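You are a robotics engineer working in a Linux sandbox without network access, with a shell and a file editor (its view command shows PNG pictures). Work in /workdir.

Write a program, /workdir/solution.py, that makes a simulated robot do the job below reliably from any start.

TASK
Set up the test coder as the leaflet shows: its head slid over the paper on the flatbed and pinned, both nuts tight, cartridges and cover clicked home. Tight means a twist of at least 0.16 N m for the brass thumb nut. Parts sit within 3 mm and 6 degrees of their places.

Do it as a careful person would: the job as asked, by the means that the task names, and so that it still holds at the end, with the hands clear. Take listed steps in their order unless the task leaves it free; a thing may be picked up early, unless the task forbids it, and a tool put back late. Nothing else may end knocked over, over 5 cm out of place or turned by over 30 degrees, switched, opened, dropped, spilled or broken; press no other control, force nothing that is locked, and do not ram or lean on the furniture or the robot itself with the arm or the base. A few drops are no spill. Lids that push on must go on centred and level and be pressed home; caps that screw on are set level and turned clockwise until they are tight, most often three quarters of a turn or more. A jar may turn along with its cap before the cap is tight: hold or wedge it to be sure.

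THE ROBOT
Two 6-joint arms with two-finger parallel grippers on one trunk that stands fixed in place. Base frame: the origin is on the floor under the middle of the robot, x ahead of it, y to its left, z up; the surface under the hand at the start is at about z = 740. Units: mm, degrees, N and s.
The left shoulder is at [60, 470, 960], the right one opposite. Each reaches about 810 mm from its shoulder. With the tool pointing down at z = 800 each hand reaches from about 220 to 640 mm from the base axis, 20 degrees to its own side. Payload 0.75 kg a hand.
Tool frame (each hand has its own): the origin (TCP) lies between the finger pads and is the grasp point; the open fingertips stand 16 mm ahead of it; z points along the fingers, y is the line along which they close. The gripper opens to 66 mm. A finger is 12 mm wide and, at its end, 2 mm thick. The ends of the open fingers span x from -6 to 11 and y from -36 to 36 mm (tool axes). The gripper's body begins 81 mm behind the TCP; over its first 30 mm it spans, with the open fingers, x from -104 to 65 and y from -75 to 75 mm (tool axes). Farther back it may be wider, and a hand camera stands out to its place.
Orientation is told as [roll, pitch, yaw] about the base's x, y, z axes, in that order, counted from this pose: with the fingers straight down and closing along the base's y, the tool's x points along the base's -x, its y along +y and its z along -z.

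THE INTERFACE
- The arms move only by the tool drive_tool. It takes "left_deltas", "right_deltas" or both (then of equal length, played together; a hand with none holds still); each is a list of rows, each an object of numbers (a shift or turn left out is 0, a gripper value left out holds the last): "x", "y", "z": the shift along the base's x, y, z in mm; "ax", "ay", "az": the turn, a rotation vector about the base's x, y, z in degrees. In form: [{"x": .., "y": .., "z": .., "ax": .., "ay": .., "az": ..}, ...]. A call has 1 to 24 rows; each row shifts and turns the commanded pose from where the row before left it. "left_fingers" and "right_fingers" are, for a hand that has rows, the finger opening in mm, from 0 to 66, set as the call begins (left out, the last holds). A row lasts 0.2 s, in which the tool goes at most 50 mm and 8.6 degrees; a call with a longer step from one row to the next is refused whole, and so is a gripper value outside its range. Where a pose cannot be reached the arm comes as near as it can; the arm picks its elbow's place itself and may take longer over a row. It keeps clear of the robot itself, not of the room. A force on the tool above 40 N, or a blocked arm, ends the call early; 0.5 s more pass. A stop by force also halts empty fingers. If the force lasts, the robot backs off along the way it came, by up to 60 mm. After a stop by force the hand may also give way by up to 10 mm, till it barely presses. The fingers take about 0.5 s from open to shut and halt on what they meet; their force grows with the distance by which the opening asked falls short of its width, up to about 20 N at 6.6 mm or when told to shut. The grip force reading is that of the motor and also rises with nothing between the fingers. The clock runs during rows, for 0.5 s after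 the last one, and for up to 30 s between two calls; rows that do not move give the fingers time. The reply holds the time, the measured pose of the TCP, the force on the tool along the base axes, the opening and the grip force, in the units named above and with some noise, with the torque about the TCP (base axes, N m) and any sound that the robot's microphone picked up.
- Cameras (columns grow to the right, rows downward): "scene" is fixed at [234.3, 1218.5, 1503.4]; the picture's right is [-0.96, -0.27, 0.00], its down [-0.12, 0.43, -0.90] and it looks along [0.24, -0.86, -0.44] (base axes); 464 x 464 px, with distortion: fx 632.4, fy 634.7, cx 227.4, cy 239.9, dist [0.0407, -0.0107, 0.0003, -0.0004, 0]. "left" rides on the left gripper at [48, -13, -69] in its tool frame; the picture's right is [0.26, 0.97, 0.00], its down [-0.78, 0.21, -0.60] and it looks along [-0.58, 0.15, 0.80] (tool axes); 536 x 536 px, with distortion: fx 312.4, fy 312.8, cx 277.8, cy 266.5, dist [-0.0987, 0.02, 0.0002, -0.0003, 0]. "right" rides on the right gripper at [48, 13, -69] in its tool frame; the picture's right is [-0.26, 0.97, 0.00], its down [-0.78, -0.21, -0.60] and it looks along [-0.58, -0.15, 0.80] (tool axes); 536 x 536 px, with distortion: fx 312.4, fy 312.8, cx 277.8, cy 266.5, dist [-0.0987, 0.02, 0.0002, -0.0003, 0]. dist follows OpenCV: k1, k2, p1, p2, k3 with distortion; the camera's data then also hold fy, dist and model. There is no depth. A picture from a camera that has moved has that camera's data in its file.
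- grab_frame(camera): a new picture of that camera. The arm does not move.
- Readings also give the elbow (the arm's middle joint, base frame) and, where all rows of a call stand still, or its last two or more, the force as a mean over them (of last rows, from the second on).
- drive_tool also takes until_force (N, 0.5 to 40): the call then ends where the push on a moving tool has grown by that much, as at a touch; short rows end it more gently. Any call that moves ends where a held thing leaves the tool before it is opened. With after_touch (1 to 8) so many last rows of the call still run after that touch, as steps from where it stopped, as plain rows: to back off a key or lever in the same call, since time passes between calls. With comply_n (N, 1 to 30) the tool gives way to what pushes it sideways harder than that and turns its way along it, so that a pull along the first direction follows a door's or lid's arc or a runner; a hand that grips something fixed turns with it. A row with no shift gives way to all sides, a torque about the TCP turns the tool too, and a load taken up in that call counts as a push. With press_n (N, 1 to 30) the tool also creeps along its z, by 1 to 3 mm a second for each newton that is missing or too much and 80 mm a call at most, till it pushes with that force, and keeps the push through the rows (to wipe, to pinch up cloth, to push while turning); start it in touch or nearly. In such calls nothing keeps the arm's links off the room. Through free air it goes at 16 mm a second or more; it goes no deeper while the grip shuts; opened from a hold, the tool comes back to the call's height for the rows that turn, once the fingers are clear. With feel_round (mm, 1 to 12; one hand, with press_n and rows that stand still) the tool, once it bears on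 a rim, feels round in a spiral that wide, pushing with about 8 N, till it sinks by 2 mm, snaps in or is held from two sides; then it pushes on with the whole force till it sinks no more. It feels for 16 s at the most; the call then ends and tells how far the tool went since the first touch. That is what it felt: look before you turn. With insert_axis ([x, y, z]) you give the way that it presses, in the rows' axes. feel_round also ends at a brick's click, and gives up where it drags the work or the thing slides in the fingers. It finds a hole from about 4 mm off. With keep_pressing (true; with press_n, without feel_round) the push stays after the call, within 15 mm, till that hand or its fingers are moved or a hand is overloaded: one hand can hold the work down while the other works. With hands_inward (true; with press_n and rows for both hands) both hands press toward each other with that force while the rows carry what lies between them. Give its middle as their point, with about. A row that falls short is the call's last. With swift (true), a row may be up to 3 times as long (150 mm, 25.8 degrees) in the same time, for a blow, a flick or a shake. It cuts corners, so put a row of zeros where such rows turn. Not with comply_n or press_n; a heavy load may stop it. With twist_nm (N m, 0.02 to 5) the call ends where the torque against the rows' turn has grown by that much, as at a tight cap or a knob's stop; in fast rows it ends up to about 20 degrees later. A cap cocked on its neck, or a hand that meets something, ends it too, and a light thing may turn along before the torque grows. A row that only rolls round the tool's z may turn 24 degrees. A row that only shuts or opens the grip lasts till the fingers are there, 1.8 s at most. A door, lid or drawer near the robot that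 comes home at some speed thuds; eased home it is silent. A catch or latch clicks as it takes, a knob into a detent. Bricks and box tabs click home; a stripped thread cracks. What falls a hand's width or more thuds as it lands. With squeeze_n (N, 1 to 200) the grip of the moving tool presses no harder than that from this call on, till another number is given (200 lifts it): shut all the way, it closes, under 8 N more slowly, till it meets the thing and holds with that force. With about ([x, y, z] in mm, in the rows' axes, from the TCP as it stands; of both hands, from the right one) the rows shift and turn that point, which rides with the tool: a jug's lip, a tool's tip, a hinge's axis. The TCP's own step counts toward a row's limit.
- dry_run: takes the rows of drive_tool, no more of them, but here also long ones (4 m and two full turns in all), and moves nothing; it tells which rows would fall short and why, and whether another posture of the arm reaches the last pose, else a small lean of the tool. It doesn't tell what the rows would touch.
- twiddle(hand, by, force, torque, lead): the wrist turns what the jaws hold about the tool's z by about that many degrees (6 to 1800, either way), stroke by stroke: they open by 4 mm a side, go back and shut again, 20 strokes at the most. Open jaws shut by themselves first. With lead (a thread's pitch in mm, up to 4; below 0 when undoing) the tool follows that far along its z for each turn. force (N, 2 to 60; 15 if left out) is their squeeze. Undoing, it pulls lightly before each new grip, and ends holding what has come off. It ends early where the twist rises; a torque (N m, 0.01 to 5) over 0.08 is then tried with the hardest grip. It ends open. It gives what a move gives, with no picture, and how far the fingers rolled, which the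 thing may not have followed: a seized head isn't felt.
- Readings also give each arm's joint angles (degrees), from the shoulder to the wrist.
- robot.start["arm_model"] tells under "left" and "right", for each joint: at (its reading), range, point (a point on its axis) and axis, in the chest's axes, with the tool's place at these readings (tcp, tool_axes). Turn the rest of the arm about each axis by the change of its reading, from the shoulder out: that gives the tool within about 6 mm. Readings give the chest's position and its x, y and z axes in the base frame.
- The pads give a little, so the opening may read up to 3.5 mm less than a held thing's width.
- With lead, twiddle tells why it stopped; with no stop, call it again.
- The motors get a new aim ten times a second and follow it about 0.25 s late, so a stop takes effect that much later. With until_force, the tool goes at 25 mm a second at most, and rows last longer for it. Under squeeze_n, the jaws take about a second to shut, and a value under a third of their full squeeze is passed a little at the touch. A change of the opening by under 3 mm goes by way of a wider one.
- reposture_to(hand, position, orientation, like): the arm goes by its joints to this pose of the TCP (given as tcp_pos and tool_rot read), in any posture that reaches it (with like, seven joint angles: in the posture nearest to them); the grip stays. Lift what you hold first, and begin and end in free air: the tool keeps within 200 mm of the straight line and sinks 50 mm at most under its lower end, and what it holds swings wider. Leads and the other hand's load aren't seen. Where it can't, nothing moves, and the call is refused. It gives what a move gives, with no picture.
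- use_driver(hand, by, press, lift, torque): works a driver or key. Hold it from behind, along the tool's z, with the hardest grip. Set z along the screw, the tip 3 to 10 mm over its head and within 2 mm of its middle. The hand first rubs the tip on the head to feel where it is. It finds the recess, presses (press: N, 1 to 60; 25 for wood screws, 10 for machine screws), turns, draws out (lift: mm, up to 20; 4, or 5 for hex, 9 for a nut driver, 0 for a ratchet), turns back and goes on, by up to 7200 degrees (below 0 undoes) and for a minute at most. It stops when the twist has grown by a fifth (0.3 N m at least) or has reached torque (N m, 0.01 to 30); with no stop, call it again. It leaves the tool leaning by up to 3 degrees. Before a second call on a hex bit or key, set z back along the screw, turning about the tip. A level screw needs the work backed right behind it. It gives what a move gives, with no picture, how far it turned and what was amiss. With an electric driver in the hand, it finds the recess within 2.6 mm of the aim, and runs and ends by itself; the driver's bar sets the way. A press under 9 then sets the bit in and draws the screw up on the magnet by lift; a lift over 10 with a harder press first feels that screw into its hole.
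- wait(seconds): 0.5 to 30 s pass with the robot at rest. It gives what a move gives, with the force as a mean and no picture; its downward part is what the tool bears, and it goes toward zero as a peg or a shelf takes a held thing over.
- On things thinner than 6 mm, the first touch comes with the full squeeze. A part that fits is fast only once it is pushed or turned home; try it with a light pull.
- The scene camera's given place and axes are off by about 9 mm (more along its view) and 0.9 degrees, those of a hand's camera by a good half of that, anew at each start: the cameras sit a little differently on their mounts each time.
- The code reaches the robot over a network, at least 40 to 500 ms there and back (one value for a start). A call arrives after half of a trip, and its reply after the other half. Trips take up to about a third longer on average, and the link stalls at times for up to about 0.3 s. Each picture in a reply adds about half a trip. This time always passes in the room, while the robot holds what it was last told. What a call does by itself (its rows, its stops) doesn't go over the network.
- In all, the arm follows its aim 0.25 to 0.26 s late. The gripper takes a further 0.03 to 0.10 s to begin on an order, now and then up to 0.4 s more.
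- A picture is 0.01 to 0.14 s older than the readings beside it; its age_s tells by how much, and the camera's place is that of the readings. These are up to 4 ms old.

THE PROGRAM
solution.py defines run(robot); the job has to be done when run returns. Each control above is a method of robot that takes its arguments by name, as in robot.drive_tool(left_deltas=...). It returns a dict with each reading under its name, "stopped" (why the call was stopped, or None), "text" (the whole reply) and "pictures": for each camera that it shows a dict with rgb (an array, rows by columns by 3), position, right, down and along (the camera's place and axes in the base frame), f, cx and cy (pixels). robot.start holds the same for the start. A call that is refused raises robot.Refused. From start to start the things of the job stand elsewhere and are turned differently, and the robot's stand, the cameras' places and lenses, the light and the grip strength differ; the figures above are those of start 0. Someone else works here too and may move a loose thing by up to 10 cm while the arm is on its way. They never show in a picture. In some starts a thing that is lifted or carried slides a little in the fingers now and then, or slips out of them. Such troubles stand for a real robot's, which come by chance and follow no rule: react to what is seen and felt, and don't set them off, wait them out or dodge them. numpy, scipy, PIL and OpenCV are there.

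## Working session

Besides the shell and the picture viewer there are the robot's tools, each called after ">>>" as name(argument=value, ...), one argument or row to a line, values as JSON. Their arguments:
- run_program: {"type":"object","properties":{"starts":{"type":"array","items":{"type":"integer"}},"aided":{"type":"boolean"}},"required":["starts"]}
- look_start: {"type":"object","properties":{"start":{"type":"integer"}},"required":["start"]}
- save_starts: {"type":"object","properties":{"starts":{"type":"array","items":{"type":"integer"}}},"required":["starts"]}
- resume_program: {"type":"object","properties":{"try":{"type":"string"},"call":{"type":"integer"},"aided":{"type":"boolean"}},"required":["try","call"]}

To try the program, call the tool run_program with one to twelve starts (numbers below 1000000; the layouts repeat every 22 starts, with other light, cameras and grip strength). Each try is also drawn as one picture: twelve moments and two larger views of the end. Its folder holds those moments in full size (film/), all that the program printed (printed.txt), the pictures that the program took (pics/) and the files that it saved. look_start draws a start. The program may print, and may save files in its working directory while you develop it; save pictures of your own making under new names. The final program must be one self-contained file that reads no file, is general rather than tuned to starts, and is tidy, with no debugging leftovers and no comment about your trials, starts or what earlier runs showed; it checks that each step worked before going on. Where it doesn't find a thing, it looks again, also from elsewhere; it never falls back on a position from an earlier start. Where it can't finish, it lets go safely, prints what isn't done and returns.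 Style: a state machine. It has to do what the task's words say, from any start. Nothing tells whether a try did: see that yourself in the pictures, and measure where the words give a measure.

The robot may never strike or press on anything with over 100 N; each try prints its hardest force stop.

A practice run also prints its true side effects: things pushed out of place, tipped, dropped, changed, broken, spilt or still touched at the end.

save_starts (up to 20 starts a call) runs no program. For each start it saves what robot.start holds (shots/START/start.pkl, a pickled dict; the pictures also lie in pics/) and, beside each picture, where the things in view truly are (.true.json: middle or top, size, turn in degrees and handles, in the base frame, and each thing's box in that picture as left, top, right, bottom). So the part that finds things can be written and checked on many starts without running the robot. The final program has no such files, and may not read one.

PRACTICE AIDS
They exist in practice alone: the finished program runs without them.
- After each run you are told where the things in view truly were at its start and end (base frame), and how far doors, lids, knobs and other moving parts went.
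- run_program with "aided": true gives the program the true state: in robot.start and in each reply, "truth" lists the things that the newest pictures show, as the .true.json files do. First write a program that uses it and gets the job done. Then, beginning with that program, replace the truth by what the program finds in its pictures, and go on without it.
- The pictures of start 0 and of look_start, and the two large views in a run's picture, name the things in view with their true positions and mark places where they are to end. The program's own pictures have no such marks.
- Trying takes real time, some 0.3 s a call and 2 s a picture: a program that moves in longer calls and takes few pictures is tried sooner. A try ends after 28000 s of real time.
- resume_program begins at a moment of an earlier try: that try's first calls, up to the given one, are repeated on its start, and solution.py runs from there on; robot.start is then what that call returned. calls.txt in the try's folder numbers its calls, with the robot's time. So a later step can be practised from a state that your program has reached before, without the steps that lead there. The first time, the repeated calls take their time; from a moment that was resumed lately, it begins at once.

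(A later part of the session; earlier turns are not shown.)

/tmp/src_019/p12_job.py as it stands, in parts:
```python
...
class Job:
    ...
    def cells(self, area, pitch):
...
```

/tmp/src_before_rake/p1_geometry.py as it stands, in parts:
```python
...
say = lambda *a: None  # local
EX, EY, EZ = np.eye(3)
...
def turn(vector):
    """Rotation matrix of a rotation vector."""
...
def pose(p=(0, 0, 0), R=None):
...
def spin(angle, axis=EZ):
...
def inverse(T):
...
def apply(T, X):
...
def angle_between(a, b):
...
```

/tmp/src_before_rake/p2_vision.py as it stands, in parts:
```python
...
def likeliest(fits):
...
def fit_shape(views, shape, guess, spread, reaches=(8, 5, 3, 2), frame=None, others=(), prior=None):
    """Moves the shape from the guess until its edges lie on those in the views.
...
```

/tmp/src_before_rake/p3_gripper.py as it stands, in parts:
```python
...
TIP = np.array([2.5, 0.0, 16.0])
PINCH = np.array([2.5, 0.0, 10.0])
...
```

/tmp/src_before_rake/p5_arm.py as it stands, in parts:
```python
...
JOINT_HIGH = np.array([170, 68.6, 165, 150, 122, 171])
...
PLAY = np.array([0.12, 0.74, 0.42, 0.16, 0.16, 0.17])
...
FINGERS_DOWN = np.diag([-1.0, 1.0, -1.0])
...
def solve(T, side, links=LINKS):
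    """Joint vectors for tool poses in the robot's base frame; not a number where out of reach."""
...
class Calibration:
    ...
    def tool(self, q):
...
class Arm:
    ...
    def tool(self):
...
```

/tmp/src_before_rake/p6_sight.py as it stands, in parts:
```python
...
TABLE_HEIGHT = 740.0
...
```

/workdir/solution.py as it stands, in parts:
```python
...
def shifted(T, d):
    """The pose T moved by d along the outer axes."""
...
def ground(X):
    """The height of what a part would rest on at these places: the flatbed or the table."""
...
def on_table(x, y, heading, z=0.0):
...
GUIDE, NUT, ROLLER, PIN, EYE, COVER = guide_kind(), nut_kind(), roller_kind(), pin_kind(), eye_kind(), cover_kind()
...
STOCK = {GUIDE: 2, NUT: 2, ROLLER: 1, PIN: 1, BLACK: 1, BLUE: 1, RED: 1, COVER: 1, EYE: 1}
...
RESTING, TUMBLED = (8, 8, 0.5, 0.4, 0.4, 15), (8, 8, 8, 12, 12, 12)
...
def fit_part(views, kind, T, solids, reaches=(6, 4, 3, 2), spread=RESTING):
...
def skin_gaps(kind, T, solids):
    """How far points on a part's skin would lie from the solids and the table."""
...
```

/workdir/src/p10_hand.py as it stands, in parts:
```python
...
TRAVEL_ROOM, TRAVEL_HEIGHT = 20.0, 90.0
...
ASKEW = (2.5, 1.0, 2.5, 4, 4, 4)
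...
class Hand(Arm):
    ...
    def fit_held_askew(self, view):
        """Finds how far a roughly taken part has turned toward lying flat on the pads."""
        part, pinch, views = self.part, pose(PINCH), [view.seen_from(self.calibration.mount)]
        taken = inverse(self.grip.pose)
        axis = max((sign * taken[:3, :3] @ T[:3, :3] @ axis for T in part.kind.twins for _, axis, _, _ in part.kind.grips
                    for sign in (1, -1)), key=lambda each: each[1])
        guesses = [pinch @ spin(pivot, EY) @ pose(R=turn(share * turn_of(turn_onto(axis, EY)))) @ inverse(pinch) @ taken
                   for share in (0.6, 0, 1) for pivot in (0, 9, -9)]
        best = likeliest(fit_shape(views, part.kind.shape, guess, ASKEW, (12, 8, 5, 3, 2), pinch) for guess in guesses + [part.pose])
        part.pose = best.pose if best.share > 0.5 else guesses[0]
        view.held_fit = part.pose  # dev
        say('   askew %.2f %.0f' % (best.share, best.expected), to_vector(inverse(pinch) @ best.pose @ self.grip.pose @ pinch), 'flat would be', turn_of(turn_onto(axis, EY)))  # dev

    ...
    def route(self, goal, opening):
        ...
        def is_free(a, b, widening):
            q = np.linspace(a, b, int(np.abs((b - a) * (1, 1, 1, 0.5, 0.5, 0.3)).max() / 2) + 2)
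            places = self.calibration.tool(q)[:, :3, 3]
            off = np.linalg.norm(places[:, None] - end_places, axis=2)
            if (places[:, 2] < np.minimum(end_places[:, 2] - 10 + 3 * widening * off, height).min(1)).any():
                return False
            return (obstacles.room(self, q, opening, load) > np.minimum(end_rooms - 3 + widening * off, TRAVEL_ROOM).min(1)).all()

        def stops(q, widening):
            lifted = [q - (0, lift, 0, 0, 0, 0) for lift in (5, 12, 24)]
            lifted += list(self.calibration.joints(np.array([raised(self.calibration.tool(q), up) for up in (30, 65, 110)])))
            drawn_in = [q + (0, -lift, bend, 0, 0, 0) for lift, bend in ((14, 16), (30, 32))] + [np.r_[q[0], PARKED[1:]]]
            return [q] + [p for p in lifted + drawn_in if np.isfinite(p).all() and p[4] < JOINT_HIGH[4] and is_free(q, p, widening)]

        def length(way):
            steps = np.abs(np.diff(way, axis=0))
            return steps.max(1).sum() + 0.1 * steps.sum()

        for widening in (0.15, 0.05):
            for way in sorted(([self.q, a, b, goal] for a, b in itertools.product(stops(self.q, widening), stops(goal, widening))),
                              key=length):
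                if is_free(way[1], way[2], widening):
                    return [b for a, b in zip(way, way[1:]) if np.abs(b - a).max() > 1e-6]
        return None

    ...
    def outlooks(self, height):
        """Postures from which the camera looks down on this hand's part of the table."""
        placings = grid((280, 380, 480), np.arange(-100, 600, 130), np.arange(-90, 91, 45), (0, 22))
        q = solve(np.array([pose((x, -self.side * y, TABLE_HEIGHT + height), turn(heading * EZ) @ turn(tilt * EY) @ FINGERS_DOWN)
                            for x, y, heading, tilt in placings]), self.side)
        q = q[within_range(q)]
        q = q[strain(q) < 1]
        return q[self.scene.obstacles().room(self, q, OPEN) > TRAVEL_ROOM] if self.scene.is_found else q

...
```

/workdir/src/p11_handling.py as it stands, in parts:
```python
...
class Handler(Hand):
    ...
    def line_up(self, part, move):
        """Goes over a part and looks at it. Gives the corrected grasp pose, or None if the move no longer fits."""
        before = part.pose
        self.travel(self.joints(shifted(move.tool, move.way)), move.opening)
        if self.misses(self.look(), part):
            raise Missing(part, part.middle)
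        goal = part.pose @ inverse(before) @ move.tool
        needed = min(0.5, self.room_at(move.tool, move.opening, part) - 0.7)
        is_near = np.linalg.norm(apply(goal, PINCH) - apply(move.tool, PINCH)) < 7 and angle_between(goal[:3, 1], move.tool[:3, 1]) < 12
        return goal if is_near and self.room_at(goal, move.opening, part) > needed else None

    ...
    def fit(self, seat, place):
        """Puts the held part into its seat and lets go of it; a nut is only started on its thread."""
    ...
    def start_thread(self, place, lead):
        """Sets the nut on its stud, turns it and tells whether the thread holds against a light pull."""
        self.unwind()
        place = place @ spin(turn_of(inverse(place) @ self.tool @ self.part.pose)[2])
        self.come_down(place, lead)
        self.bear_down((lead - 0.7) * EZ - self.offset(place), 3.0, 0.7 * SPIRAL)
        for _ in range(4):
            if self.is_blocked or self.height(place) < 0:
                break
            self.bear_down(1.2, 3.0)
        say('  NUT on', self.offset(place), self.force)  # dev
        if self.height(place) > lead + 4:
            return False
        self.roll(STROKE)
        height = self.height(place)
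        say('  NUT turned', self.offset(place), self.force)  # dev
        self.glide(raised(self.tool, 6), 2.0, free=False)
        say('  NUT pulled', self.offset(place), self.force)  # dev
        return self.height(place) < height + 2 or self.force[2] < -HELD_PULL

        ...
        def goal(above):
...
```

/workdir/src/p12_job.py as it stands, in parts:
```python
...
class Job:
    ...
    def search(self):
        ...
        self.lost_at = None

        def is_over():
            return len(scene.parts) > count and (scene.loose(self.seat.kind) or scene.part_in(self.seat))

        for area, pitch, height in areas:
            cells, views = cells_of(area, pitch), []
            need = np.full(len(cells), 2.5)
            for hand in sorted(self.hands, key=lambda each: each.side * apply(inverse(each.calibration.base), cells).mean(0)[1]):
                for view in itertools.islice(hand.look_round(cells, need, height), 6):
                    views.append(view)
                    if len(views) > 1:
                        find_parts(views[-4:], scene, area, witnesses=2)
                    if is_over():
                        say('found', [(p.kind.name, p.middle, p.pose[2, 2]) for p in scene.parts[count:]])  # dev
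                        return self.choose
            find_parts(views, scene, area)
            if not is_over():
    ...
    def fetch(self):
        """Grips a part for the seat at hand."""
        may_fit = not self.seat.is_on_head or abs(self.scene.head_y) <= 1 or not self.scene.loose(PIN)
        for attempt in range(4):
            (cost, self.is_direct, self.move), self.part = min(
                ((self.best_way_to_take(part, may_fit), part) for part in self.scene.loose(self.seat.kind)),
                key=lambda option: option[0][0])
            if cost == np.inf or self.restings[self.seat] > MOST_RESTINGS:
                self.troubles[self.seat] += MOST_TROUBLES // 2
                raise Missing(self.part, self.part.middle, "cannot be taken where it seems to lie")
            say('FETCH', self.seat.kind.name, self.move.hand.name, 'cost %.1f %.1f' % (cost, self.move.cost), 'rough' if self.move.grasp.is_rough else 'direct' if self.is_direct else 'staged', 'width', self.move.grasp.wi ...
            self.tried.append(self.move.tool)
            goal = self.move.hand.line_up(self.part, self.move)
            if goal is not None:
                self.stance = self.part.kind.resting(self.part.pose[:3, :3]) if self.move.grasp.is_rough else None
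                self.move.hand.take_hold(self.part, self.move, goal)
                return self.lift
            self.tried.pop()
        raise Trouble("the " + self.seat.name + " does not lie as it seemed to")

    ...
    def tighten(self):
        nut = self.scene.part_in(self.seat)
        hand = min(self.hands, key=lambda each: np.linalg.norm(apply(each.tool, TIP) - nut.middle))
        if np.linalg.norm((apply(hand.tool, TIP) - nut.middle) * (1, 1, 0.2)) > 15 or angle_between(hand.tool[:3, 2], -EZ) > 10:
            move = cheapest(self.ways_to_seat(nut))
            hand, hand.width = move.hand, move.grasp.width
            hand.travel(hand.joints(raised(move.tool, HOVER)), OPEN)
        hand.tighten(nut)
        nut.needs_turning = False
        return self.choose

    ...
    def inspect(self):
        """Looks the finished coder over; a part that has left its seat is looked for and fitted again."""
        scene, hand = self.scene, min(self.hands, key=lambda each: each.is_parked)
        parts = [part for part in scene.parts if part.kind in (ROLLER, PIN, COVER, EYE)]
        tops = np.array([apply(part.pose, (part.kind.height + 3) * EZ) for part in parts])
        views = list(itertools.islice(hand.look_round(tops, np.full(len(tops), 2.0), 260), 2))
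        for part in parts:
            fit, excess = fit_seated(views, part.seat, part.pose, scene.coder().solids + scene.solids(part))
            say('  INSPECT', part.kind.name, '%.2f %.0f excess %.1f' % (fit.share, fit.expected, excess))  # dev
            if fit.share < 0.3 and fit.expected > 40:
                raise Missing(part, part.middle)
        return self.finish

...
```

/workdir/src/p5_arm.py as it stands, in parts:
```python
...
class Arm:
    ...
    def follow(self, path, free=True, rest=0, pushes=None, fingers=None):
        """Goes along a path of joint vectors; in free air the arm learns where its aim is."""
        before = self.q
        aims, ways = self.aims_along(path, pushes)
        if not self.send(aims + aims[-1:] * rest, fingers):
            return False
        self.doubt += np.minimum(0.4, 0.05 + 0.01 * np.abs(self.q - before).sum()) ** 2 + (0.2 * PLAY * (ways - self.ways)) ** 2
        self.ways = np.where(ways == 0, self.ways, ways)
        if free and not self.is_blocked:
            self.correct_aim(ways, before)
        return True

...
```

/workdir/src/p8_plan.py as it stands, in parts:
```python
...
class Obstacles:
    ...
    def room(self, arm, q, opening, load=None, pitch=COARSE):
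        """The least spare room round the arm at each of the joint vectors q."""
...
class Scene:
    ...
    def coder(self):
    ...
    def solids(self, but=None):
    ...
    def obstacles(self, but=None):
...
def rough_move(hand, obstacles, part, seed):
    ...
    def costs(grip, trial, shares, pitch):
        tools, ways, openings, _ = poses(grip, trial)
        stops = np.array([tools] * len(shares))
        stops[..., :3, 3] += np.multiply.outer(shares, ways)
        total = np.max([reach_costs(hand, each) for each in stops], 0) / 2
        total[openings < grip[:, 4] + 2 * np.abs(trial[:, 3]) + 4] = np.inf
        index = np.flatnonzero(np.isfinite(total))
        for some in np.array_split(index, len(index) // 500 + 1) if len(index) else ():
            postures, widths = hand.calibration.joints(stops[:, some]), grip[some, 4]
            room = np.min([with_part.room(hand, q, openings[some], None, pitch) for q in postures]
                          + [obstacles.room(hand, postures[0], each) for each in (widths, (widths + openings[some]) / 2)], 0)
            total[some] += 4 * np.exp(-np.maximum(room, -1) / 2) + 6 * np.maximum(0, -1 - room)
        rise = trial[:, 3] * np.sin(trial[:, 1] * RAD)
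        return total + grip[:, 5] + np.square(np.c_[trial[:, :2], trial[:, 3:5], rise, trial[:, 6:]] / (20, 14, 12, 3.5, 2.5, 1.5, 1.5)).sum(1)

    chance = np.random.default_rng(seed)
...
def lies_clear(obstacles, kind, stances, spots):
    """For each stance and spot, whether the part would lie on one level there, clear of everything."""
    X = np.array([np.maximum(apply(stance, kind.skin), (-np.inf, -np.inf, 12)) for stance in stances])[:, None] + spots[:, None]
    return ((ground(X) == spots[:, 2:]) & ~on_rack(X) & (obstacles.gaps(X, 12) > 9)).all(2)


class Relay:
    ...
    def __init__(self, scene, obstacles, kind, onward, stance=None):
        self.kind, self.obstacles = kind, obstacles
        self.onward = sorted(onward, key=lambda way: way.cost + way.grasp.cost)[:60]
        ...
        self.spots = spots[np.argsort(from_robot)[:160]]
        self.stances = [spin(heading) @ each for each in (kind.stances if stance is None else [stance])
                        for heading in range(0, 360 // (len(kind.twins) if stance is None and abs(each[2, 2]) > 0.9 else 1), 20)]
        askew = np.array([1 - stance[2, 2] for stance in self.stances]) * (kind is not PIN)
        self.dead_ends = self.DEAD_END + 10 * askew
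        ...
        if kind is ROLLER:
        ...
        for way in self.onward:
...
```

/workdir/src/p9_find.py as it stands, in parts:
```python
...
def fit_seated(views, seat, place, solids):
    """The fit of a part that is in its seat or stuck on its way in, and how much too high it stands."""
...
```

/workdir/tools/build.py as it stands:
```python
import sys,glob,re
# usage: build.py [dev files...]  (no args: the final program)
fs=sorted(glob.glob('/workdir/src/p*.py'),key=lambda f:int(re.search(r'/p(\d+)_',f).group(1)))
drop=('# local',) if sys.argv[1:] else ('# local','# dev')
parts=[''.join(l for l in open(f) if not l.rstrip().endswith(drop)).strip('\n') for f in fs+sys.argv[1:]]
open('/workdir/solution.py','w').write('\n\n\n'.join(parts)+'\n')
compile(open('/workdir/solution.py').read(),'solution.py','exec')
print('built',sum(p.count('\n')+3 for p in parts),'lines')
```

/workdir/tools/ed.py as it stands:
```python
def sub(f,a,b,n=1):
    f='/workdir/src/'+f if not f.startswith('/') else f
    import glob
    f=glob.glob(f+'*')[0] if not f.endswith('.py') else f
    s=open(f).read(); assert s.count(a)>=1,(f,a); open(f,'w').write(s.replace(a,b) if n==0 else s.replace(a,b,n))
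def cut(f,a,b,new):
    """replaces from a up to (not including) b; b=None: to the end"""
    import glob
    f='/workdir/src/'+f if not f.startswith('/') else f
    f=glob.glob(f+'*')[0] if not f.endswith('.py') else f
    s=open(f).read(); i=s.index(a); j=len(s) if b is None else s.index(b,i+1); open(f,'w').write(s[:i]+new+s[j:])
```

```bash
cd /workdir && PYTHONPATH=tools python3 - <<'E'
from ed import *
sub('p5_', '''        self.doubt += np.minimum(0.4, 0.05 + 0.01 * np.abs(self.q - before).sum()) ** 2 + (0.2 * PLAY * (ways - self.ways)) ** 2
''', '''        self.doubt += np.minimum(0.4, 0.05 + 0.01 * np.abs(self.q - before).sum()) ** 2
        self.doubt += (0.2 * PLAY * (ways - self.ways)) ** 2
''')
sub('p8_', '''        return total + grip[:, 5] + np.square(np.c_[trial[:, :2], trial[:, 3:5], rise, trial[:, 6:]] / (20, 14, 12, 3.5, 2.5, 1.5, 1.5)).sum(1)
''', '''        flaws = np.c_[trial[:, :2], trial[:, 3:5], rise, trial[:, 6:]] / (20, 14, 12, 3.5, 2.5, 1.5, 1.5)
        return total + grip[:, 5] + np.square(flaws).sum(1)
''')
sub('p8_', '''    X = np.array([np.maximum(apply(stance, kind.skin), (-np.inf, -np.inf, 12)) for stance in stances])[:, None] + spots[:, None]
''', '''    skins = np.array([np.maximum(apply(stance, kind.skin), (-np.inf, -np.inf, 12)) for stance in stances])
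    X = skins[:, None] + spots[:, None]
''')
sub('p8_', '''        self.stances = [spin(heading) @ each for each in (kind.stances if stance is None else [stance])
                        for heading in range(0, 360 // (len(kind.twins) if stance is None and abs(each[2, 2]) > 0.9 else 1), 20)]
''', '''        self.stances = []
        for each in kind.stances if stance is None else [stance]:
            repeats = len(kind.twins) if stance is None and abs(each[2, 2]) > 0.9 else 1
            self.stances += [spin(heading) @ each for heading in range(0, 360 // repeats, 20)]
''')
sub('p10_', '''        best = likeliest(fit_shape(views, part.kind.shape, guess, ASKEW, (12, 8, 5, 3, 2), pinch) for guess in guesses + [part.pose])
''', '''        best = likeliest(fit_shape(views, part.kind.shape, guess, ASKEW, (12, 8, 5, 3, 2), pinch)
                         for guess in guesses + [part.pose])
''')
sub('p10_', '''            return (obstacles.room(self, q, opening, load) > np.minimum(end_rooms - 3 + widening * off, TRAVEL_ROOM).min(1)).all()
''', '''            needed = np.minimum(end_rooms - 3 + widening * off, TRAVEL_ROOM).min(1)
            return (obstacles.room(self, q, opening, load) > needed).all()
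''')
sub('p10_', '''            return [q] + [p for p in lifted + drawn_in if np.isfinite(p).all() and p[4] < JOINT_HIGH[4] and is_free(q, p, widening)]
''', '''            return [q] + [p for p in lifted + drawn_in
                          if np.isfinite(p).all() and p[4] < JOINT_HIGH[4] and is_free(q, p, widening)]
''')
sub('p10_', '''            for way in sorted(([self.q, a, b, goal] for a, b in itertools.product(stops(self.q, widening), stops(goal, widening))),
                              key=length):
''', '''            pairs = itertools.product(stops(self.q, widening), stops(goal, widening))
            for way in sorted(([self.q, a, b, goal] for a, b in pairs), key=length):
''')
sub('p10_', '''        q = solve(np.array([pose((x, -self.side * y, TABLE_HEIGHT + height), turn(heading * EZ) @ turn(tilt * EY) @ FINGERS_DOWN)
                            for x, y, heading, tilt in placings]), self.side)
''', '''        tools = [pose((x, -self.side * y, TABLE_HEIGHT + height), turn(heading * EZ) @ turn(tilt * EY) @ FINGERS_DOWN)
                 for x, y, heading, tilt in placings]
        q = solve(np.array(tools), self.side)
''')
sub('p11_', '''        is_near = np.linalg.norm(apply(goal, PINCH) - apply(move.tool, PINCH)) < 7 and angle_between(goal[:3, 1], move.tool[:3, 1]) < 12
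''', '''        is_near = (np.linalg.norm(apply(goal, PINCH) - apply(move.tool, PINCH)) < 7
                   and angle_between(goal[:3, 1], move.tool[:3, 1]) < 12)
''')
sub('p12_', '''            for hand in sorted(self.hands, key=lambda each: each.side * apply(inverse(each.calibration.base), cells).mean(0)[1]):
''', '''            middle = cells.mean(0)
            for hand in sorted(self.hands, key=lambda each: each.side * apply(inverse(each.calibration.base), middle)[1]):
''')
sub('p12_', '''        if np.linalg.norm((apply(hand.tool, TIP) - nut.middle) * (1, 1, 0.2)) > 15 or angle_between(hand.tool[:3, 2], -EZ) > 10:
''', '''        off = np.linalg.norm((apply(hand.tool, TIP) - nut.middle) * (1, 1, 0.2))
        if off > 15 or angle_between(hand.tool[:3, 2], -EZ) > 10:
''')
sub('p12_', '''        for attempt in range(4):
            (cost''', '''        for _ in range(4):
            (cost''')
sub('p12_', '''            fit, excess = fit_seated(views, part.seat, part.pose, scene.coder().solids + scene.solids(part))
            say('  INSPECT', part.kind.name, '%.2f %.0f excess %.1f' % (fit.share, fit.expected, excess))  # dev
''', '''            fit, _ = fit_seated(views, part.seat, part.pose, scene.coder().solids + scene.solids(part))
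            say('  INSPECT', part.kind.name, '%.2f %.0f excess %.1f' % (fit.share, fit.expected, _))  # dev
''')
E
cat src/p9_find.py | sed -n 150,281p
```

```text
def fit_seated(views, seat, place, solids):
    """The fit of a part that is in its seat or stuck on its way in, and how much too high it stands."""
    kind, frame = seat.kind, pose(apply(place, seat.kind.middle))
    fits = [fit_shape(views, kind.shape, raised(place, h), (0.7, 0.7, 3, 2, 2, 1), (5, 3, 2), raised(frame, h), solids)
            for h in np.arange(0, seat.lead + 4, 4)]
    fit = likeliest(fits)
    fit = fit if fit.evidence > fits[0].evidence + 0.1 * fits[0].expected else fits[0]
    return fit, (apply(fit.pose, kind.points) - apply(place, kind.points))[:, 2].max()


def best_guesses(view, kind, poses, solids, count=1, blur=1.3):
    """The poses, each shifted sideways to where it meets the most edges in the view; best first."""
    scale = np.linalg.norm(poses[0][:3, 3] - view.eye) / view.focal[0]
    reach, guesses = 0.5 * kind.radius + 2, []
    moves = grid(*[np.arange(-reach, reach, 1.4 * blur * scale)] * 2, [0], [0], [0], [0])
    for T in poses:
        trace = Trace(view, kind.shape.at(T), solids)
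        if (trace.weight > 0.2).sum() > 8:
            for move, merit in zip(*best_moves(trace, np.eye(4), moves, count, int(1.5 * reach / scale), blur)):
                guesses.append((merit / np.sqrt(trace.weight.sum()), shifted(T, move[:3])))
    return [T for _, T in sorted(guesses, key=lambda guess: -guess[0])]


def fit_at_spot(views, kind, stance, spot, solids):
    """The best fit of a part in this stance whose body lies about the spot."""
    view, body = views[0], apply(stance, kind.insides[0].mean(0))
    centre = view.on_level(view.project(spot), ground(spot) + body[2])[0] if len(views) == 1 else spot
    upright = abs(stance[2, 2]) > 0.9
    span = 1 if kind.is_round and upright else 180 if kind in (GUIDE, NUT, ROLLER) or len(kind.twins) == 2 and upright else 360
    poses = [on_table(*centre[:2], heading, ground(spot)) @ shifted(stance, -body * (1, 1, 0)) for heading in range(0, span, 12)]
    guesses = best_guesses(view, kind, poses, solids, 1 if span > 1 else 3)
    unlike = [T for T in guesses if np.linalg.norm(difference(T, guesses[0])[3:]) > span / 3]
    fits = [fit_part(views, kind, T, solids) for T in guesses[:2 if unlike else 3] + unlike[:2]]
    return right_way_round(views, kind, max(fits, key=lambda fit: fit.likeness), solids) if fits else None


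def fit_tumbled(views, kind, spot, solids):
    """The best fit of a part whose body lies about the spot, turned in any way."""
    turns = Rotation.random(300 if kind.is_round or kind is ROLLER else 1200, random_state=0).as_matrix()
    poses = [pose(spot - R @ kind.insides[0].mean(0), R) for R in turns]
    guesses = best_guesses(views[0], kind, poses, solids, blur=2.5)
    fits = [fit_part(views, kind, T, solids, (12, 9, 6, 4), TUMBLED) for T in guesses[:30]]
    fits = [fit_part(views, kind, fit.pose, solids, spread=TUMBLED) for fit in sorted(fits, key=lambda fit: -fit.likeness)[:6]]
    fits = [fit for fit in fits if fit.expected > 40 and -3 < np.percentile(skin_gaps(kind, fit.pose, solids), 5) < 4]
    return right_way_round(views, kind, max(fits, key=lambda fit: fit.likeness), solids) if fits else None


def find_parts(views, scene, area, witnesses=1, least=0.62):
    """Adds to the scene those of the missing parts that so many of the views show at rest within the area."""
    def missing(colour):
        return [kind for kind in STOCK if kind.colour == colour and sum(part.kind is kind for part in scene.parts) < STOCK[kind]]

    def is_taken(place):
        return clearance(place[None], scene.solids())[0] < 3

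    def accept(fit, kind):
        is_free = not is_taken(apply(fit.pose, kind.middle)) and (skin_gaps(kind, fit.pose, coder) < -3).mean() < 0.15
        if is_free and kind in missing(kind.colour):
            scene.parts.append(Part(kind, fit.pose))
            scene.parts[-1].fit = fit  # dev

    coder = scene.coder().solids
    for colour in filter(missing, KEYS):
        heights = (9, 34) if colour in ("yellow", "red", "blue") else (9,)
        spots = colour_spots(views, colour, coder + scene.solids(), area, heights, 8 if colour == "dark" else 6)
        doubtful = []
        for stances in (slice(0, 1), slice(1, None)):
            for spot in spots[:10 if stances.start == 0 else 4]:
                near = views_of(views, spot, coder + scene.solids()) if missing(colour) and not is_taken(spot) else []
                if len(near) >= witnesses:
                    solids = in_the_way(near, spot, 70, coder + scene.solids())
                    fits = [(fit_at_spot(near, kind, stance, spot, solids), kind)
                            for kind in missing(colour) for stance in kind.stances[stances]]
                    fit, kind = max(fits, key=lambda each: each[0].likeness if each[0] else 0, default=(None, None))
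                    if fit and fit.likeness > 0.76:
                        accept(fit, kind)
                    elif fit and fit.likeness > least:
                        doubtful.append((fit, kind))
        for fit, kind in sorted(doubtful, key=lambda each: -each[0].likeness):
            accept(fit, kind)


def find_on_bed(views, scene, kind, area):
    """Adds to the scene a dark part that rests on the flatbed, where only its edges give it away."""
    everything = scene.coder().solids + scene.solids()
    spots = grid(*(np.arange(low, high + 1, 0.7 * kind.radius) for low, high in area), [BED + 9])
    spots = spots[(ground(spots) > 0) & (clearance(spots, everything) > 5)] if kind.colour == "dark" else []
    for stance in kind.stances[:2]:
        fits = []
        for spot in spots:
            near = views_of(views, spot, everything)
            fits += [fit_at_spot(near, kind, stance, spot, in_the_way(near, spot, 70, everything))] if len(near) > 1 else []
        fits = [fit for fit in fits if fit and fit.expected > 80 and np.percentile(skin_gaps(kind, fit.pose, everything), 5) > -3]
        fit = max(fits, key=lambda fit: fit.likeness, default=None)
        say('   on bed', len(spots), fit and ('%.2f %.2f %.0f' % (fit.likeness, fit.share, fit.expected), to_vector(fit.pose)))  # dev
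        if fit and fit.likeness > 0.62:
            scene.parts.append(Part(kind, fit.pose))
            return


def find_tumbled(views, scene, kind, area):
    """Adds to the scene a part that has fallen onto the coder, or leans on something."""
    everything, fits = scene.coder().solids + scene.solids(), []
    known = sum(scene.standing(), scene.placed_head())
    views = [view.seen_from(view.pose) for view in views]
    for view in views:
        view.blind = view.blind | grow(view.outline_mask(known), 2)
    for spot in colour_spots(views, "black" if kind.colour == "dark" else kind.colour, everything, area,
                             (9, 20, 32, 46), max(6, kind.radius / 5))[:4]:
        near = views_of(views, spot, everything)
        if len(near) > 1:
            fits.append(fit_tumbled(near, kind, spot, in_the_way(near, spot, 70, everything)))
            fit = fits[-1]; say('   tumbled', spot, fit and ('%.2f %.2f %.0f' % (fit.likeness, fit.share, fit.expected), to_vector(fit.pose)))  # dev
    fit = max(filter(None, fits), key=lambda fit: fit.likeness, default=None)
    if fit and fit.likeness > 0.6:
        scene.parts.append(Part(kind, rolled_level(fit.pose) if kind is ROLLER else fit.pose))


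def rolled_level(T):
    """A roller's pose, turned about its axle so that the axis of its grip is level."""
    axle = T @ pose(ROLLER.middle)
    return axle @ spin(np.arctan2(T[2, 0], T[2, 2]) / RAD, EY) @ pose(-ROLLER.middle)


def find_lodged(views, scene, seat):
    """Adds to the scene a missing part that has fallen into its seat, or part of the way in."""
    if sum(part.kind is seat.kind for part in scene.parts) < STOCK[seat.kind] and scene.part_in(seat) is None:
        fit, _ = fit_seated(views, seat, scene.place_of(seat), scene.coder().solids + scene.solids())
        if fit.share > 0.62 and fit.expected > 30:
            scene.parts.append(Part(seat.kind, fit.pose))
            scene.parts[-1].is_lodged = True
```

```bash
cd /workdir && PYTHONPATH=tools python3 - <<'E'
from ed import *
sub('p9_', '''    span = 1 if kind.is_round and upright else 180 if kind in (GUIDE, NUT, ROLLER) or len(kind.twins) == 2 and upright else 360
    poses = [on_table(*centre[:2], heading, ground(spot)) @ shifted(stance, -body * (1, 1, 0)) for heading in range(0, span, 12)]
''', '''    looks_alike_turned = kind in (GUIDE, NUT, ROLLER) or len(kind.twins) == 2 and upright
    span = 1 if kind.is_round and upright else 180 if looks_alike_turned else 360
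    poses = [on_table(*centre[:2], heading, ground(spot)) @ shifted(stance, -body * (1, 1, 0))
             for heading in range(0, span, 12)]
''')
sub('p9_', '''    fits = [fit_part(views, kind, fit.pose, solids, spread=TUMBLED) for fit in sorted(fits, key=lambda fit: -fit.likeness)[:6]]
''', '''    fits.sort(key=lambda fit: -fit.likeness)
    fits = [fit_part(views, kind, fit.pose, solids, spread=TUMBLED) for fit in fits[:6]]
''')
sub('p9_', '''        return [kind for kind in STOCK if kind.colour == colour and sum(part.kind is kind for part in scene.parts) < STOCK[kind]]
''', '''        return [kind for kind in STOCK
                if kind.colour == colour and sum(part.kind is kind for part in scene.parts) < STOCK[kind]]
''')
sub('p9_', '''        fits = [fit for fit in fits if fit and fit.expected > 80 and np.percentile(skin_gaps(kind, fit.pose, everything), 5) > -3]
''', '''        fits = [fit for fit in filter(None, fits)
                if fit.expected > 80 and np.percentile(skin_gaps(kind, fit.pose, everything), 5) > -3]
''')
E
python3 tools/build.py && python3 tools/unused.py; awk 'length>125' solution.py | wc -l; sed -n '/^LINKS = /,/^class Calibration/p' solution.py | head -110; grep -n "class Fit" -A3 solution.py | head; grep -n "likeness =" solution.py
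```

```text
built 2786 lines
0
LINKS = np.array([305.9, 300.05, 199.8])
ELBOW_BEND = 11.22
JOINT_LOW = np.array([-170, -95, 22, -150, 14, -171])
JOINT_HIGH = np.array([170, 68.6, 165, 150, 122, 171])
SHOULDER_END = 68.0
PLAY = np.array([0.12, 0.74, 0.42, 0.16, 0.16, 0.17])
SCATTER = np.array([0.08, 0.14, 0.25, 0.11, 0.16, 0.11])
GIVE = np.array([0.15, 0.15, 0.14, 0.6, 0.6, 0.6])
FINGERS_DOWN = np.diag([-1.0, 1.0, -1.0])
ROW_SHIFT, ROW_TURN, ROW_ROLL, ROWS_A_CALL = 48.0, 8.3, 22.0, 24
BLOCKED = 4.2


def about(axis, angle):
    """Rotation matrices about the x (0), y (1) or z axis (2), for an array of angles."""
    c, s = np.cos(angle * RAD), np.sin(angle * RAD)
    R = np.zeros(np.shape(angle) + (3, 3))
    i, j = (axis + 1) % 3, (axis + 2) % 3
    R[..., axis, axis], R[..., i, i], R[..., j, j], R[..., i, j], R[..., j, i] = 1, c, c, -s, s
    return R


class Chain:
    """An arm's links at the joint vectors q, in the robot's base frame."""

    def __init__(self, q, side, links=LINKS):
        q = np.moveaxis(np.asarray(q, float), -1, 0)
        plane = about(2, side * q[0])
        forearm = plane @ about(1, q[1] + q[2])
        rolled = forearm @ about(2, side * q[3])
        R = rolled @ about(1, q[4]) @ about(2, side * q[5])
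        self.shoulder = np.array([60, -470 * side, 960.0]) + 0 * R[..., 0]
        self.elbow = self.shoulder + links[0] * (plane @ about(1, q[1] + ELBOW_BEND))[..., 2]
        self.wrist = self.elbow + links[1] * forearm[..., 2]
        self.tool = np.zeros(R.shape[:-2] + (4, 4))
        self.tool[..., :3, :3], self.tool[..., :3, 3], self.tool[..., 3, 3] = R, self.wrist + links[2] * R[..., 2], 1
        self.axes = np.stack([side * plane[..., 2], plane[..., 1], plane[..., 1], side * forearm[..., 2],
                              rolled[..., 1], side * R[..., 2]], -2)
        self.pivots = np.stack([self.shoulder, self.shoulder, self.elbow] + [self.wrist] * 3, -2)

    def torques(self, force, place):
        """The torque (N m) at each joint of a force on the hand."""
        return (np.cross(place[..., None, :] - self.pivots, force) * self.axes).sum(-1) / 1000

    def sag(self):
        """How far the arm's weight takes each joint from its aim."""
        weight = -7.85 * EZ
        upper = self.torques(weight, 0.32 * self.shoulder + 0.68 * self.elbow) * (1, 1, 0, 0, 0, 0)
        lower = self.torques(weight, 0.45 * self.elbow + 0.55 * self.wrist) * (1, 1, 1, 0, 0, 0)
        hand = self.torques(weight, (self.tool @ (-8, 0, -125, 1))[..., :3])
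        return GIVE * (upper + lower + hand)


def solve(T, side, links=LINKS):
    """Joint vectors for tool poses in the robot's base frame; not a number where out of reach."""
    R = T[..., :3, :3]
    x, y, z = np.moveaxis(T[..., :3, 3] - links[2] * R[..., 2] - (60, -470 * side, 960), -1, 0)
    heading, rise, span = np.arctan2(y, x) / RAD, np.arctan2(np.hypot(x, y), z) / RAD, np.sqrt(x * x + y * y + z * z)
    with np.errstate(invalid="ignore"):
        upper = rise - np.arccos((links[0] ** 2 + span ** 2 - links[1] ** 2) / (2 * links[0] * span)) / RAD
        lower = rise + np.arccos((links[1] ** 2 + span ** 2 - links[0] ** 2) / (2 * links[1] * span)) / RAD
    W = np.swapaxes(about(2, heading) @ about(1, lower), -1, -2) @ R
    return np.stack([side * heading, upper - ELBOW_BEND, lower - upper + ELBOW_BEND,
                     side * np.arctan2(W[..., 1, 2], W[..., 0, 2]) / RAD,
                     np.arccos(np.clip(W[..., 2, 2], -1, 1)) / RAD,
                     side * np.arctan2(W[..., 2, 1], -W[..., 2, 0]) / RAD], -1)


def differences(A, B):
    """Like `difference`, for rows of poses."""
    turns = Rotation.from_matrix(A[:, :3, :3] @ np.swapaxes(B[:, :3, :3], 1, 2)).as_rotvec(degrees=True)
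    return np.c_[A[:, :3, 3] - B[:, :3, 3], turns]


def between(A, B, shares):
    """Poses on the straight way from A to B."""
    step = difference(B, A)
    return np.array([displaced(A, share * step) for share in shares])


def eased(rows):
    """Shares of the way at the end of each row, for a move that starts and stops gently."""
    speeds = np.minimum(1, np.minimum(np.arange(1, rows + 1) / 1.5, np.arange(rows, 0, -1) / 2.5))
    return np.cumsum(speeds) / speeds.sum()


class Calibration:
348:class Fit:
349-    """A fitted pose, its covariance, the share of expected edges found and how many were expected."""
350-
351-    def __init__(self, T, covariance, share, expected):
1647:    fit.likeness = likeness(views, kind, fit, solids)
```

```bash
cd /workdir && cat src/p7_parts.py; sed -n 1,150p src/p9_find.py
```

```text
from p6_sight import *  # local
# ---------------------------------------------------------------------------------------------
# The loose parts. A part's frame has its origin under its middle and z up, as it ends.
# ---------------------------------------------------------------------------------------------

KEYS = {"green": (-0.65, 0.75, -0.1), "yellow": (0.45, 0.35, -0.8), "orange": (0.75, -0.05, -0.7),
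        "red": (0.8, -0.4, -0.4), "blue": (-0.6, -0.2, 0.8), "dark": (0, 0, 0)}


class Grasp:
    """A tool pose in a part's frame, with the part's width between the fingers."""

    def __init__(self, T, width, cost=0.0, is_rough=False):
        self.pose, self.width, self.cost, self.is_rough = T, width, cost, is_rough


def grasps_round(point, axis, width, cost=0.0, pinch=PINCH):
    """The grasps that pinch at the point along the axis, from every side."""
    grasps = []
    for lean, y in itertools.product(np.arange(-180, 180, 7.5), (axis, -axis)):
        z = turn(lean * axis) @ (EY if axis is EZ else -EZ)
        R = np.c_[np.cross(y, z), y, z]
        grasps.append(Grasp(pose(point - R @ pinch, R), width, cost))
    return grasps


class Kind:
    """What is known of a sort of part.

    `grips` lists places to pinch it: the point, the closing axis, the width there and a cost;
    a place that costs more than 3 only serves for a rough grasp.
    `twins` are the turns about its axis that leave it the same, `stances` the ways it can rest,
    and `double` is a turn after which it looks much the same, save for white `lettering` at some points.
    """

    def __init__(self, name, colour, shape, grips, twins, stances, double=None, lettering=None):
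        self.name, self.colour, self.shape, self.double, self.lettering = name, colour, shape, double, lettering
        self.grips = [(*grip, 0.0)[:4] for grip in grips]
        self.grasps = [grasp for grip in self.grips if grip[3] <= 3 for grasp in grasps_round(*grip)]
        self.twins = np.array(twins)
        self.is_round = len(twins) > 2
        self.level_grip = 0.14 if self.is_round else 0.7
        self.points = np.vstack(shape.corners)
        self.middle = (self.points.min(0) + self.points.max(0)) / 2
        self.height = self.points[:, 2].max()
        self.radius = np.linalg.norm(self.points - self.middle, axis=1).max()
        self.insides = [c.mean(0) + 0.7 * ((c[:, None] + c).reshape(-1, 3)[::1 + len(c) // 4] / 2 - c.mean(0))
                        for c in shape.corners[:2]]
        self.skin = shape.edges[::max(1, len(shape.edges) // 60), Shape.PLACE]
        self.stances = [self.resting(turn(stance)) for stance in stances]

    def resting(self, R):
        middle = R @ self.middle
        return pose((-middle[0], -middle[1], -(self.points @ R.T)[:, 2].min()), R)


ROUND = [spin(a) for a in range(0, 360, 15)]
EITHER_WAY = [spin(0), spin(180)]


def guide_kind():
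    s = Shape(2.0).box(-27.9, 27.9, -10.9, 10.9, 0, 16, key=KEYS["green"])
    s.hole(-16, 0, 3.4, 16).hole(16, 0, 3.4, 16)
    grips = [((0, 0, 9.5), EY, 22), ((0, 0, 12.5), EY, 22, 1.5), ((0, 0, 9.5), EX, 56, 1.5), ((0, 0, 8), EZ, 16, 1)]
    grips += [((x, 0, 11), EY, 22, 2.5) for x in (-18, 18)]
    return Kind("paper guide", "green", s, grips, EITHER_WAY, [(0, 0, 0), (90, 0, 0)])


def nut_kind():
    s = Shape(1.5).cylinder(0, 0, 13, 6, 17.3).cylinder(0, 0, 8, 0, 6, weight=0.3, crease=0.25, foot=2, head=0)
    s.hole(0, 0, 3.1, 17.3).hole(0, 0, 3.9, 0, frame=spin(180, EX))
    grips = [((0, 0, z), EY, 26, cost, PINCH * EZ) for z, cost in ((12, 0), (14, 1.5), (9, 2), (7, 3))]
    boss_up = pose((0, 0, 23.3)) @ spin(180, EX)
    return Kind("thumb nut", "yellow", s, grips, ROUND, [(0, 0, 0), (180, 0, 0), (90, 0, 0)], boss_up)


def roller_kind():
    axle = shifted(ALONG_Y, (0, 0, 11))
    s = Shape(2.0).cylinder(0, 0, 11, -49, 49, frame=axle)
    s.cylinder(0, 0, 4, 49, 60.5, frame=axle, foot=0).cylinder(0, 0, 4, -60.5, -49, frame=axle, head=0)
    return Kind("roller", "dark", s, [((0, 0, 10), EX, 22), ((0, 47, 10), EX, 22, 3)], EITHER_WAY, [(0, 0, 0)])


def pin_kind():
    s = Shape(1.5).cylinder(0, 0, 9.9, 28, 48, key=KEYS["orange"], head=0.6).cylinder(0, 0, 4, 5, 28, foot=0.5, head=0)
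    s.cylinder(0, 0, 2.3, 0, 5, weight=0.5, head=0).cylinder(0, 0, 8, 48, 50, key=KEYS["orange"], weight=0.6, foot=0)
    grips = [((0, 0, 38.5), EY, 20), ((0, 0, 44), EY, 20, 2), ((0, 0, 16), EY, 8, 3.1), ((0, 0, 9), EY, 8, 4)]
    end_for_end = pose((0, 0, 77)) @ spin(180, EX)
    return Kind("lock pin", "orange", s, grips, ROUND, [(0, 90, 0), (180, 0, 0)], end_for_end)


def eye_kind():
    s = Shape(1.5).cylinder(0, 0, 11.9, 24, 47, key=KEYS["yellow"]).cylinder(0, 0, 9, 0, 24, head=0, foot=0.3)
    s.cylinder(0, 0, 5, 47, 49, weight=0.5, foot=0.5)
    grips = [((0, 0, 36), EY, 24), ((0, 0, 41), EY, 24, 1)]
    end_for_end = pose((0, 0, 71)) @ spin(180, EX)
    return Kind("photo eye", "yellow", s, grips, ROUND, [(0, 0, 0), (0, 90, 0), (180, 0, 0)], end_for_end)


def cartridge_kind(name, colour):
    s = Shape(2.0).box(-19.8, 19.8, -9.9, 9.9, 0, 60, key=KEYS[colour])
    for side in EITHER_WAY:
        s.patch(rectangle(-16.2, 16.2, 16.7, 44.9), 9.9, BRIGHT, frame=side @ ALONG_Y)
    grips = [((0, 0, z), axis, width, cost) for z, cost in ((46, 0), (54, 1.5)) for axis, width in ((EX, 40), (EY, 20))]
    grips += [((side * x, 0, z), EY, 20, cost) for side in (1, -1) for x, z, cost in ((12, 53, 3), (17, 56, 6))]
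    return Kind(name + " cartridge", colour, s, grips, EITHER_WAY, [(0, 0, 0), (90, 0, 0), (0, 90, 0)],
                pose((0, 0, 60)) @ spin(180, EY), grid(np.arange(-12, 13, 2), (-10, 10), (48.5, 50, 51.5)))


def cover_kind():
    profile = [(-24.4, 0), (24.4, 0), (24.4, 50.2), (-5.7, 50.2), (-24.4, 33.5)]
    s = Shape(2.0).prism(profile, -38.4, 38.4, frame=ALONG_Y)
    s.patch(rectangle(-34.4, 34.4, 21.5, 27.2), 24.4, BRIGHT, 1.5, frame=FACING_ROBOT)
    grips = [((0, 0, 22), EX, 49), ((0, 0, 28), EX, 49, 0.7)] + [((0, y, 27), EX, 49, 3) for y in (-24, 24)]
    return Kind("cover", "dark", s, grips, [spin(0)],
                [(0, 0, 0), (0, 90, 0), (0, -90, 0), (90, 0, 0), (-90, 0, 0), (180, 0, 0)], spin(180))


GUIDE, NUT, ROLLER, PIN, EYE, COVER = guide_kind(), nut_kind(), roller_kind(), pin_kind(), eye_kind(), cover_kind()
BLACK, BLUE, RED = cartridge_kind("black", "dark"), cartridge_kind("blue", "blue"), cartridge_kind("red", "red")
STOCK = {GUIDE: 2, NUT: 2, ROLLER: 1, PIN: 1, BLACK: 1, BLUE: 1, RED: 1, COVER: 1, EYE: 1}


class Part:
    """A part that has been found. While a hand holds it, `pose` is in that hand's tool frame."""

    def __init__(self, kind, T):
        self.kind, self.pose = kind, T
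        self.holder = None
        self.seat = None
        self.is_lodged = False
        self.needs_turning = kind is NUT

    @property
    def shape(self):
        return self.kind.shape.at(self.pose)

    @property
    def middle(self):
        return apply(self.pose, self.kind.middle)


class Seat:
    """Where a part of some kind is to end, and how far above that it first meets the coder."""

    def __init__(self, kind, place, lead, side=""):
        self.kind, self.pose, self.lead = kind, pose(place), lead
        self.name = side + kind.name
        self.is_on_head = place[0] > 0
        self.clicks = kind in (BLACK, BLUE, RED, COVER)


SIDES = ((STUD_Y, "left "), (-STUD_Y, "right "))
SEATS = (*(Seat(GUIDE, ((STUD_X + DOWEL_X) / 2, y, BED), STUD_TOP - BED, side) for y, side in SIDES),
         *(Seat(NUT, (STUD_X, y, BED + 16), STUD_TOP - BED - 16, side) for y, side in SIDES),
         Seat(ROLLER, (FORK_X, 0, BED), FORK_END_TOP - BED - 7),
         Seat(PIN, (RAIL_X, 0, CARRIAGE_TOP - 28), 28),
         *(Seat(kind, (HOLDER_X, y, BAY_FLOOR), HOLDER_TOP - BAY_FLOOR)
           for kind, y in ((BLACK, BAY_PITCH), (BLUE, 0), (RED, -BAY_PITCH))),
         Seat(COVER, (HOLDER_X, 0, HOLDER_TOP), BAY_FLOOR + 60 - HOLDER_TOP),
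         Seat(EYE, (HOLDER_X, RING_Y, RING_TOP - 22), 22))
ROLLER_IN_RACK = pose((61.5, RACK_Y, 9))
from p8_plan import *  # local
# ---------------------------------------------------------------------------------------------
# Finding loose parts: colour tells where to look, and the edges tell what lies there.
# ---------------------------------------------------------------------------------------------

# For each colour, as seen against the table's: the hue, how far it may stray, the least strength.
HUES = {"green": (158, 32, 0.2), "red": (-5, 22, 0.3), "orange": (47, 18, 0.28), "yellow": (86, 24, 0.22),
        "blue": (243, 25, 0.36)}
CELL = 5.0
RESTING, TUMBLED = (8, 8, 0.5, 0.4, 0.4, 15), (8, 8, 8, 12, 12, 12)


def ramp(x):
    return np.clip(x + 0.5, 0, 1)


def colour_match(view, pixels, colour):
    """How much the pixels look like this colour, from 0 to 1."""
    tones = np.log(view.sample(view.tones, pixels[None])[0]) - view.table_tone
    a, b = tones[:, 0] - tones[:, 1], tones[:, 1] - tones[:, 2]
    if colour == "dark":
        unlike_table = np.maximum(ramp((-0.05 - b) / 0.05), ramp((-0.6 - tones.mean(1)) / 0.2))
        return unlike_table * ramp((0.33 - np.hypot(a, b)) / 0.1)
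    if colour == "black":
        return ramp((-0.5 - tones.mean(1)) / 0.6) * ramp((0.33 - np.hypot(a, b)) / 0.1)
    if colour == "table":
        return ramp((0.06 - np.hypot(a, b)) / 0.03) * ramp((tones.mean(1) + 0.5) / 0.1)
    hue, stray, least = HUES[colour]
    off = np.abs((np.arctan2(b, a) / RAD - hue + 180) % 360 - 180)
    return ramp((np.hypot(a, b) - least) / 0.12) * ramp((stray - off) / 8)


def seen_points(view, X, solids):
    """The indices and pixels of those points that the view shows."""
    pixels = view.project(X)
    index = np.flatnonzero(view.shows(pixels))
    index = index[~hidden(view.eye, X[index], solids)]
    return index, pixels[index]


def table_tone(views, X, solids):
    """The colour that the views mostly show at the points X."""
    pixels = [(view, seen_points(view, X, solids)[1]) for view in views]
    return np.log(np.median(np.vstack([view.sample(view.tones, p[None])[0] for view, p in pixels if len(p)]), 0))


def colour_map(views, colour, solids, X):
    """How much of the colour the views show at the points X, and how well these are seen."""
    count, total = np.zeros(len(X)), np.zeros(len(X))
    for view in views:
        index, pixels = seen_points(view, X, solids)
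        if len(index):
            weight = (300 / np.linalg.norm(X[index] - view.eye, axis=1)) ** 2
            count[index] += weight
            total[index] += weight * colour_match(view, pixels, colour)
    return total / np.maximum(count, 1e-6), count


def table_extent(views, scene, area):
    """The spans in x and y of the table's top, within the area."""
    xs, ys = (np.arange(low, high, CELL) for low, high in area)
    bare, _ = colour_map(views, "table", scene.coder().solids + scene.solids(), grid(xs, ys, [1]))
    bare = cv2.morphologyEx((bare > 0.5).astype(np.uint8).reshape(len(xs), -1), cv2.MORPH_OPEN, np.ones((5, 5)))
    _, labels, stats, _ = cv2.connectedComponentsWithStats(bare)
    large = np.flatnonzero(stats[1:, cv2.CC_STAT_AREA] > 0.3 * stats[1:, cv2.CC_STAT_AREA].max(initial=1)) + 1
    rows, columns = np.nonzero(np.isin(labels, large))
    return np.array([np.percentile(xs[rows], (0.2, 99.8)), np.percentile(ys[columns], (0.2, 99.8))]) if len(rows) else area


def colour_spots(views, colour, solids, area, heights, size):
    """The places in the area, at these heights over the ground, where most views show a spot of the colour."""
    xs, ys = (np.arange(low, high, CELL) for low, high in area)
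    cells = grid(xs, ys, [0])
    on_coder = grow(((ground(cells) > 0) | on_rack(cells)).reshape(len(xs), -1), 1)
    found, spots = [], []
    for height in heights:
        X = cells + np.outer(ground(cells) + height, EZ)
        amount, count = (each.reshape(on_coder.shape) for each in colour_map(views, colour, solids, X))
        seen = 1.0 * (count > 0) * (~on_coder if colour == "dark" else 1)
        inner, outer = (cv2.GaussianBlur(amount ** 2 * seen, (0, 0), s) / (cv2.GaussianBlur(seen, (0, 0), s) + 0.1)
                        for s in (size / CELL, 3 * size / CELL))
        peaks = (inner - 0.7 * outer) * seen
        tops = np.flatnonzero((peaks == cv2.dilate(peaks, np.ones((7, 7)))) & (peaks > 0.03))
        found += [(peaks.flat[k], X[k]) for k in tops]
    for _, X in sorted(found, key=lambda spot: -spot[0]):
        if all(np.linalg.norm((X - other)[:2]) > 11 for other in spots):
            spots.append(X)
    return spots


def views_of(views, place, solids, most=4):
    """The nearest views that show this place."""
    X = place + np.array([(0, 0, 0), (12, 0, 4), (-12, 0, 4), (0, 12, 4), (0, -12, 4)])
    merits = [len(seen_points(view, X, solids)[0]) ** 2 / np.linalg.norm(view.eye - place) for view in views]
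    return [views[k] for k in np.argsort(merits)[::-1][:most] if merits[k] > 0]


def in_the_way(views, place, radius, solids):
    """Those of the solids that may hide something round the place from one of the views."""
    if not solids:
        return []
    X = np.vstack([np.linspace(place, view.eye, int(np.linalg.norm(place - view.eye) / 15) + 2) for view in views])
    planes, starts = stacked(solids)
    gaps = np.maximum.reduceat(planes[:, :3] @ X.T + planes[:, 3:], starts).min(1)
    return [solid for solid, gap in zip(solids, gaps) if gap < radius + 8]


def cover_of(views, points, colour, solids):
    """How much of these points has the colour, in each view that shows enough of them."""
    seen = [(view, seen_points(view, points, solids)[1]) for view in views]
    return [np.minimum(1, 1.3 * colour_match(view, pixels, colour)).mean()
            for view, pixels in seen if len(pixels) > 0.4 * len(points)]


def likeness(views, kind, fit, solids):
    """How much the views look as if the fitted part were there, from 0 to 1."""
    coloured = max(cover_of(views, apply(fit.pose, kind.insides[0]), kind.colour, solids), default=0)
    bare = np.mean([np.mean(cover_of(views, apply(fit.pose, points), "table", solids) or 0) for points in kind.insides])
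    return fit.share * min(1, 0.5 + coloured / 0.6) * (1 - 0.5 * bare) * fit.expected / (fit.expected + 3)


def fit_part(views, kind, T, solids, reaches=(6, 4, 3, 2), spread=RESTING):
    fit = fit_shape(views, kind.shape, T, spread, reaches, pose(apply(T, kind.middle)), solids)
    fit.likeness = likeness(views, kind, fit, solids)
    return fit


def skin_gaps(kind, T, solids):
    """How far points on a part's skin would lie from the solids and the table."""
    skin = apply(T, kind.skin)
    return np.minimum(clearance(skin, solids), skin[:, 2])


def right_way_round(views, kind, fit, solids):
    """The fit, or that of the part's double if the views bear that out better."""
    def merit(each):
        whites = []
        for view in views if kind.lettering is not None else ():
            _, pixels = seen_points(view, apply(each.pose, kind.lettering), solids + kind.shape.at(each.pose).solids)
            whites += list(np.log(view.sample(view.tones, pixels[None])[0].min(1))) if len(pixels) else []
        buried = (skin_gaps(kind, each.pose, solids) < -3).sum()
        return each.evidence + 4 * each.pose[2, 2] - 3 * buried + 100 * np.mean(whites or 0)

    if kind.double is None or kind.lettering is not None and fit.pose[2, 2] > 0.9:
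        return fit
    double, sight = fit.pose @ kind.double, apply(fit.pose, kind.middle) - views[0].eye
    drop = apply(fit.pose, kind.points)[:, 2].min() - apply(double, kind.points)[:, 2].min()
    return max(fit, fit_part(views, kind, shifted(double, sight * drop / min(sight[2], -1)), solids), key=merit)
```

```bash
cd /workdir && rm -rf bak/src_031 && cp -r src bak/src_031 && python3 tools/build.py && cp solution.py bak/final_031.py && timeout 100 python3 -c "import solution; print('ok')" && df -h . | tail -1
```

```text
built 2786 lines
ok
/dev/vda        252G  6.1G   76G   8% /
```

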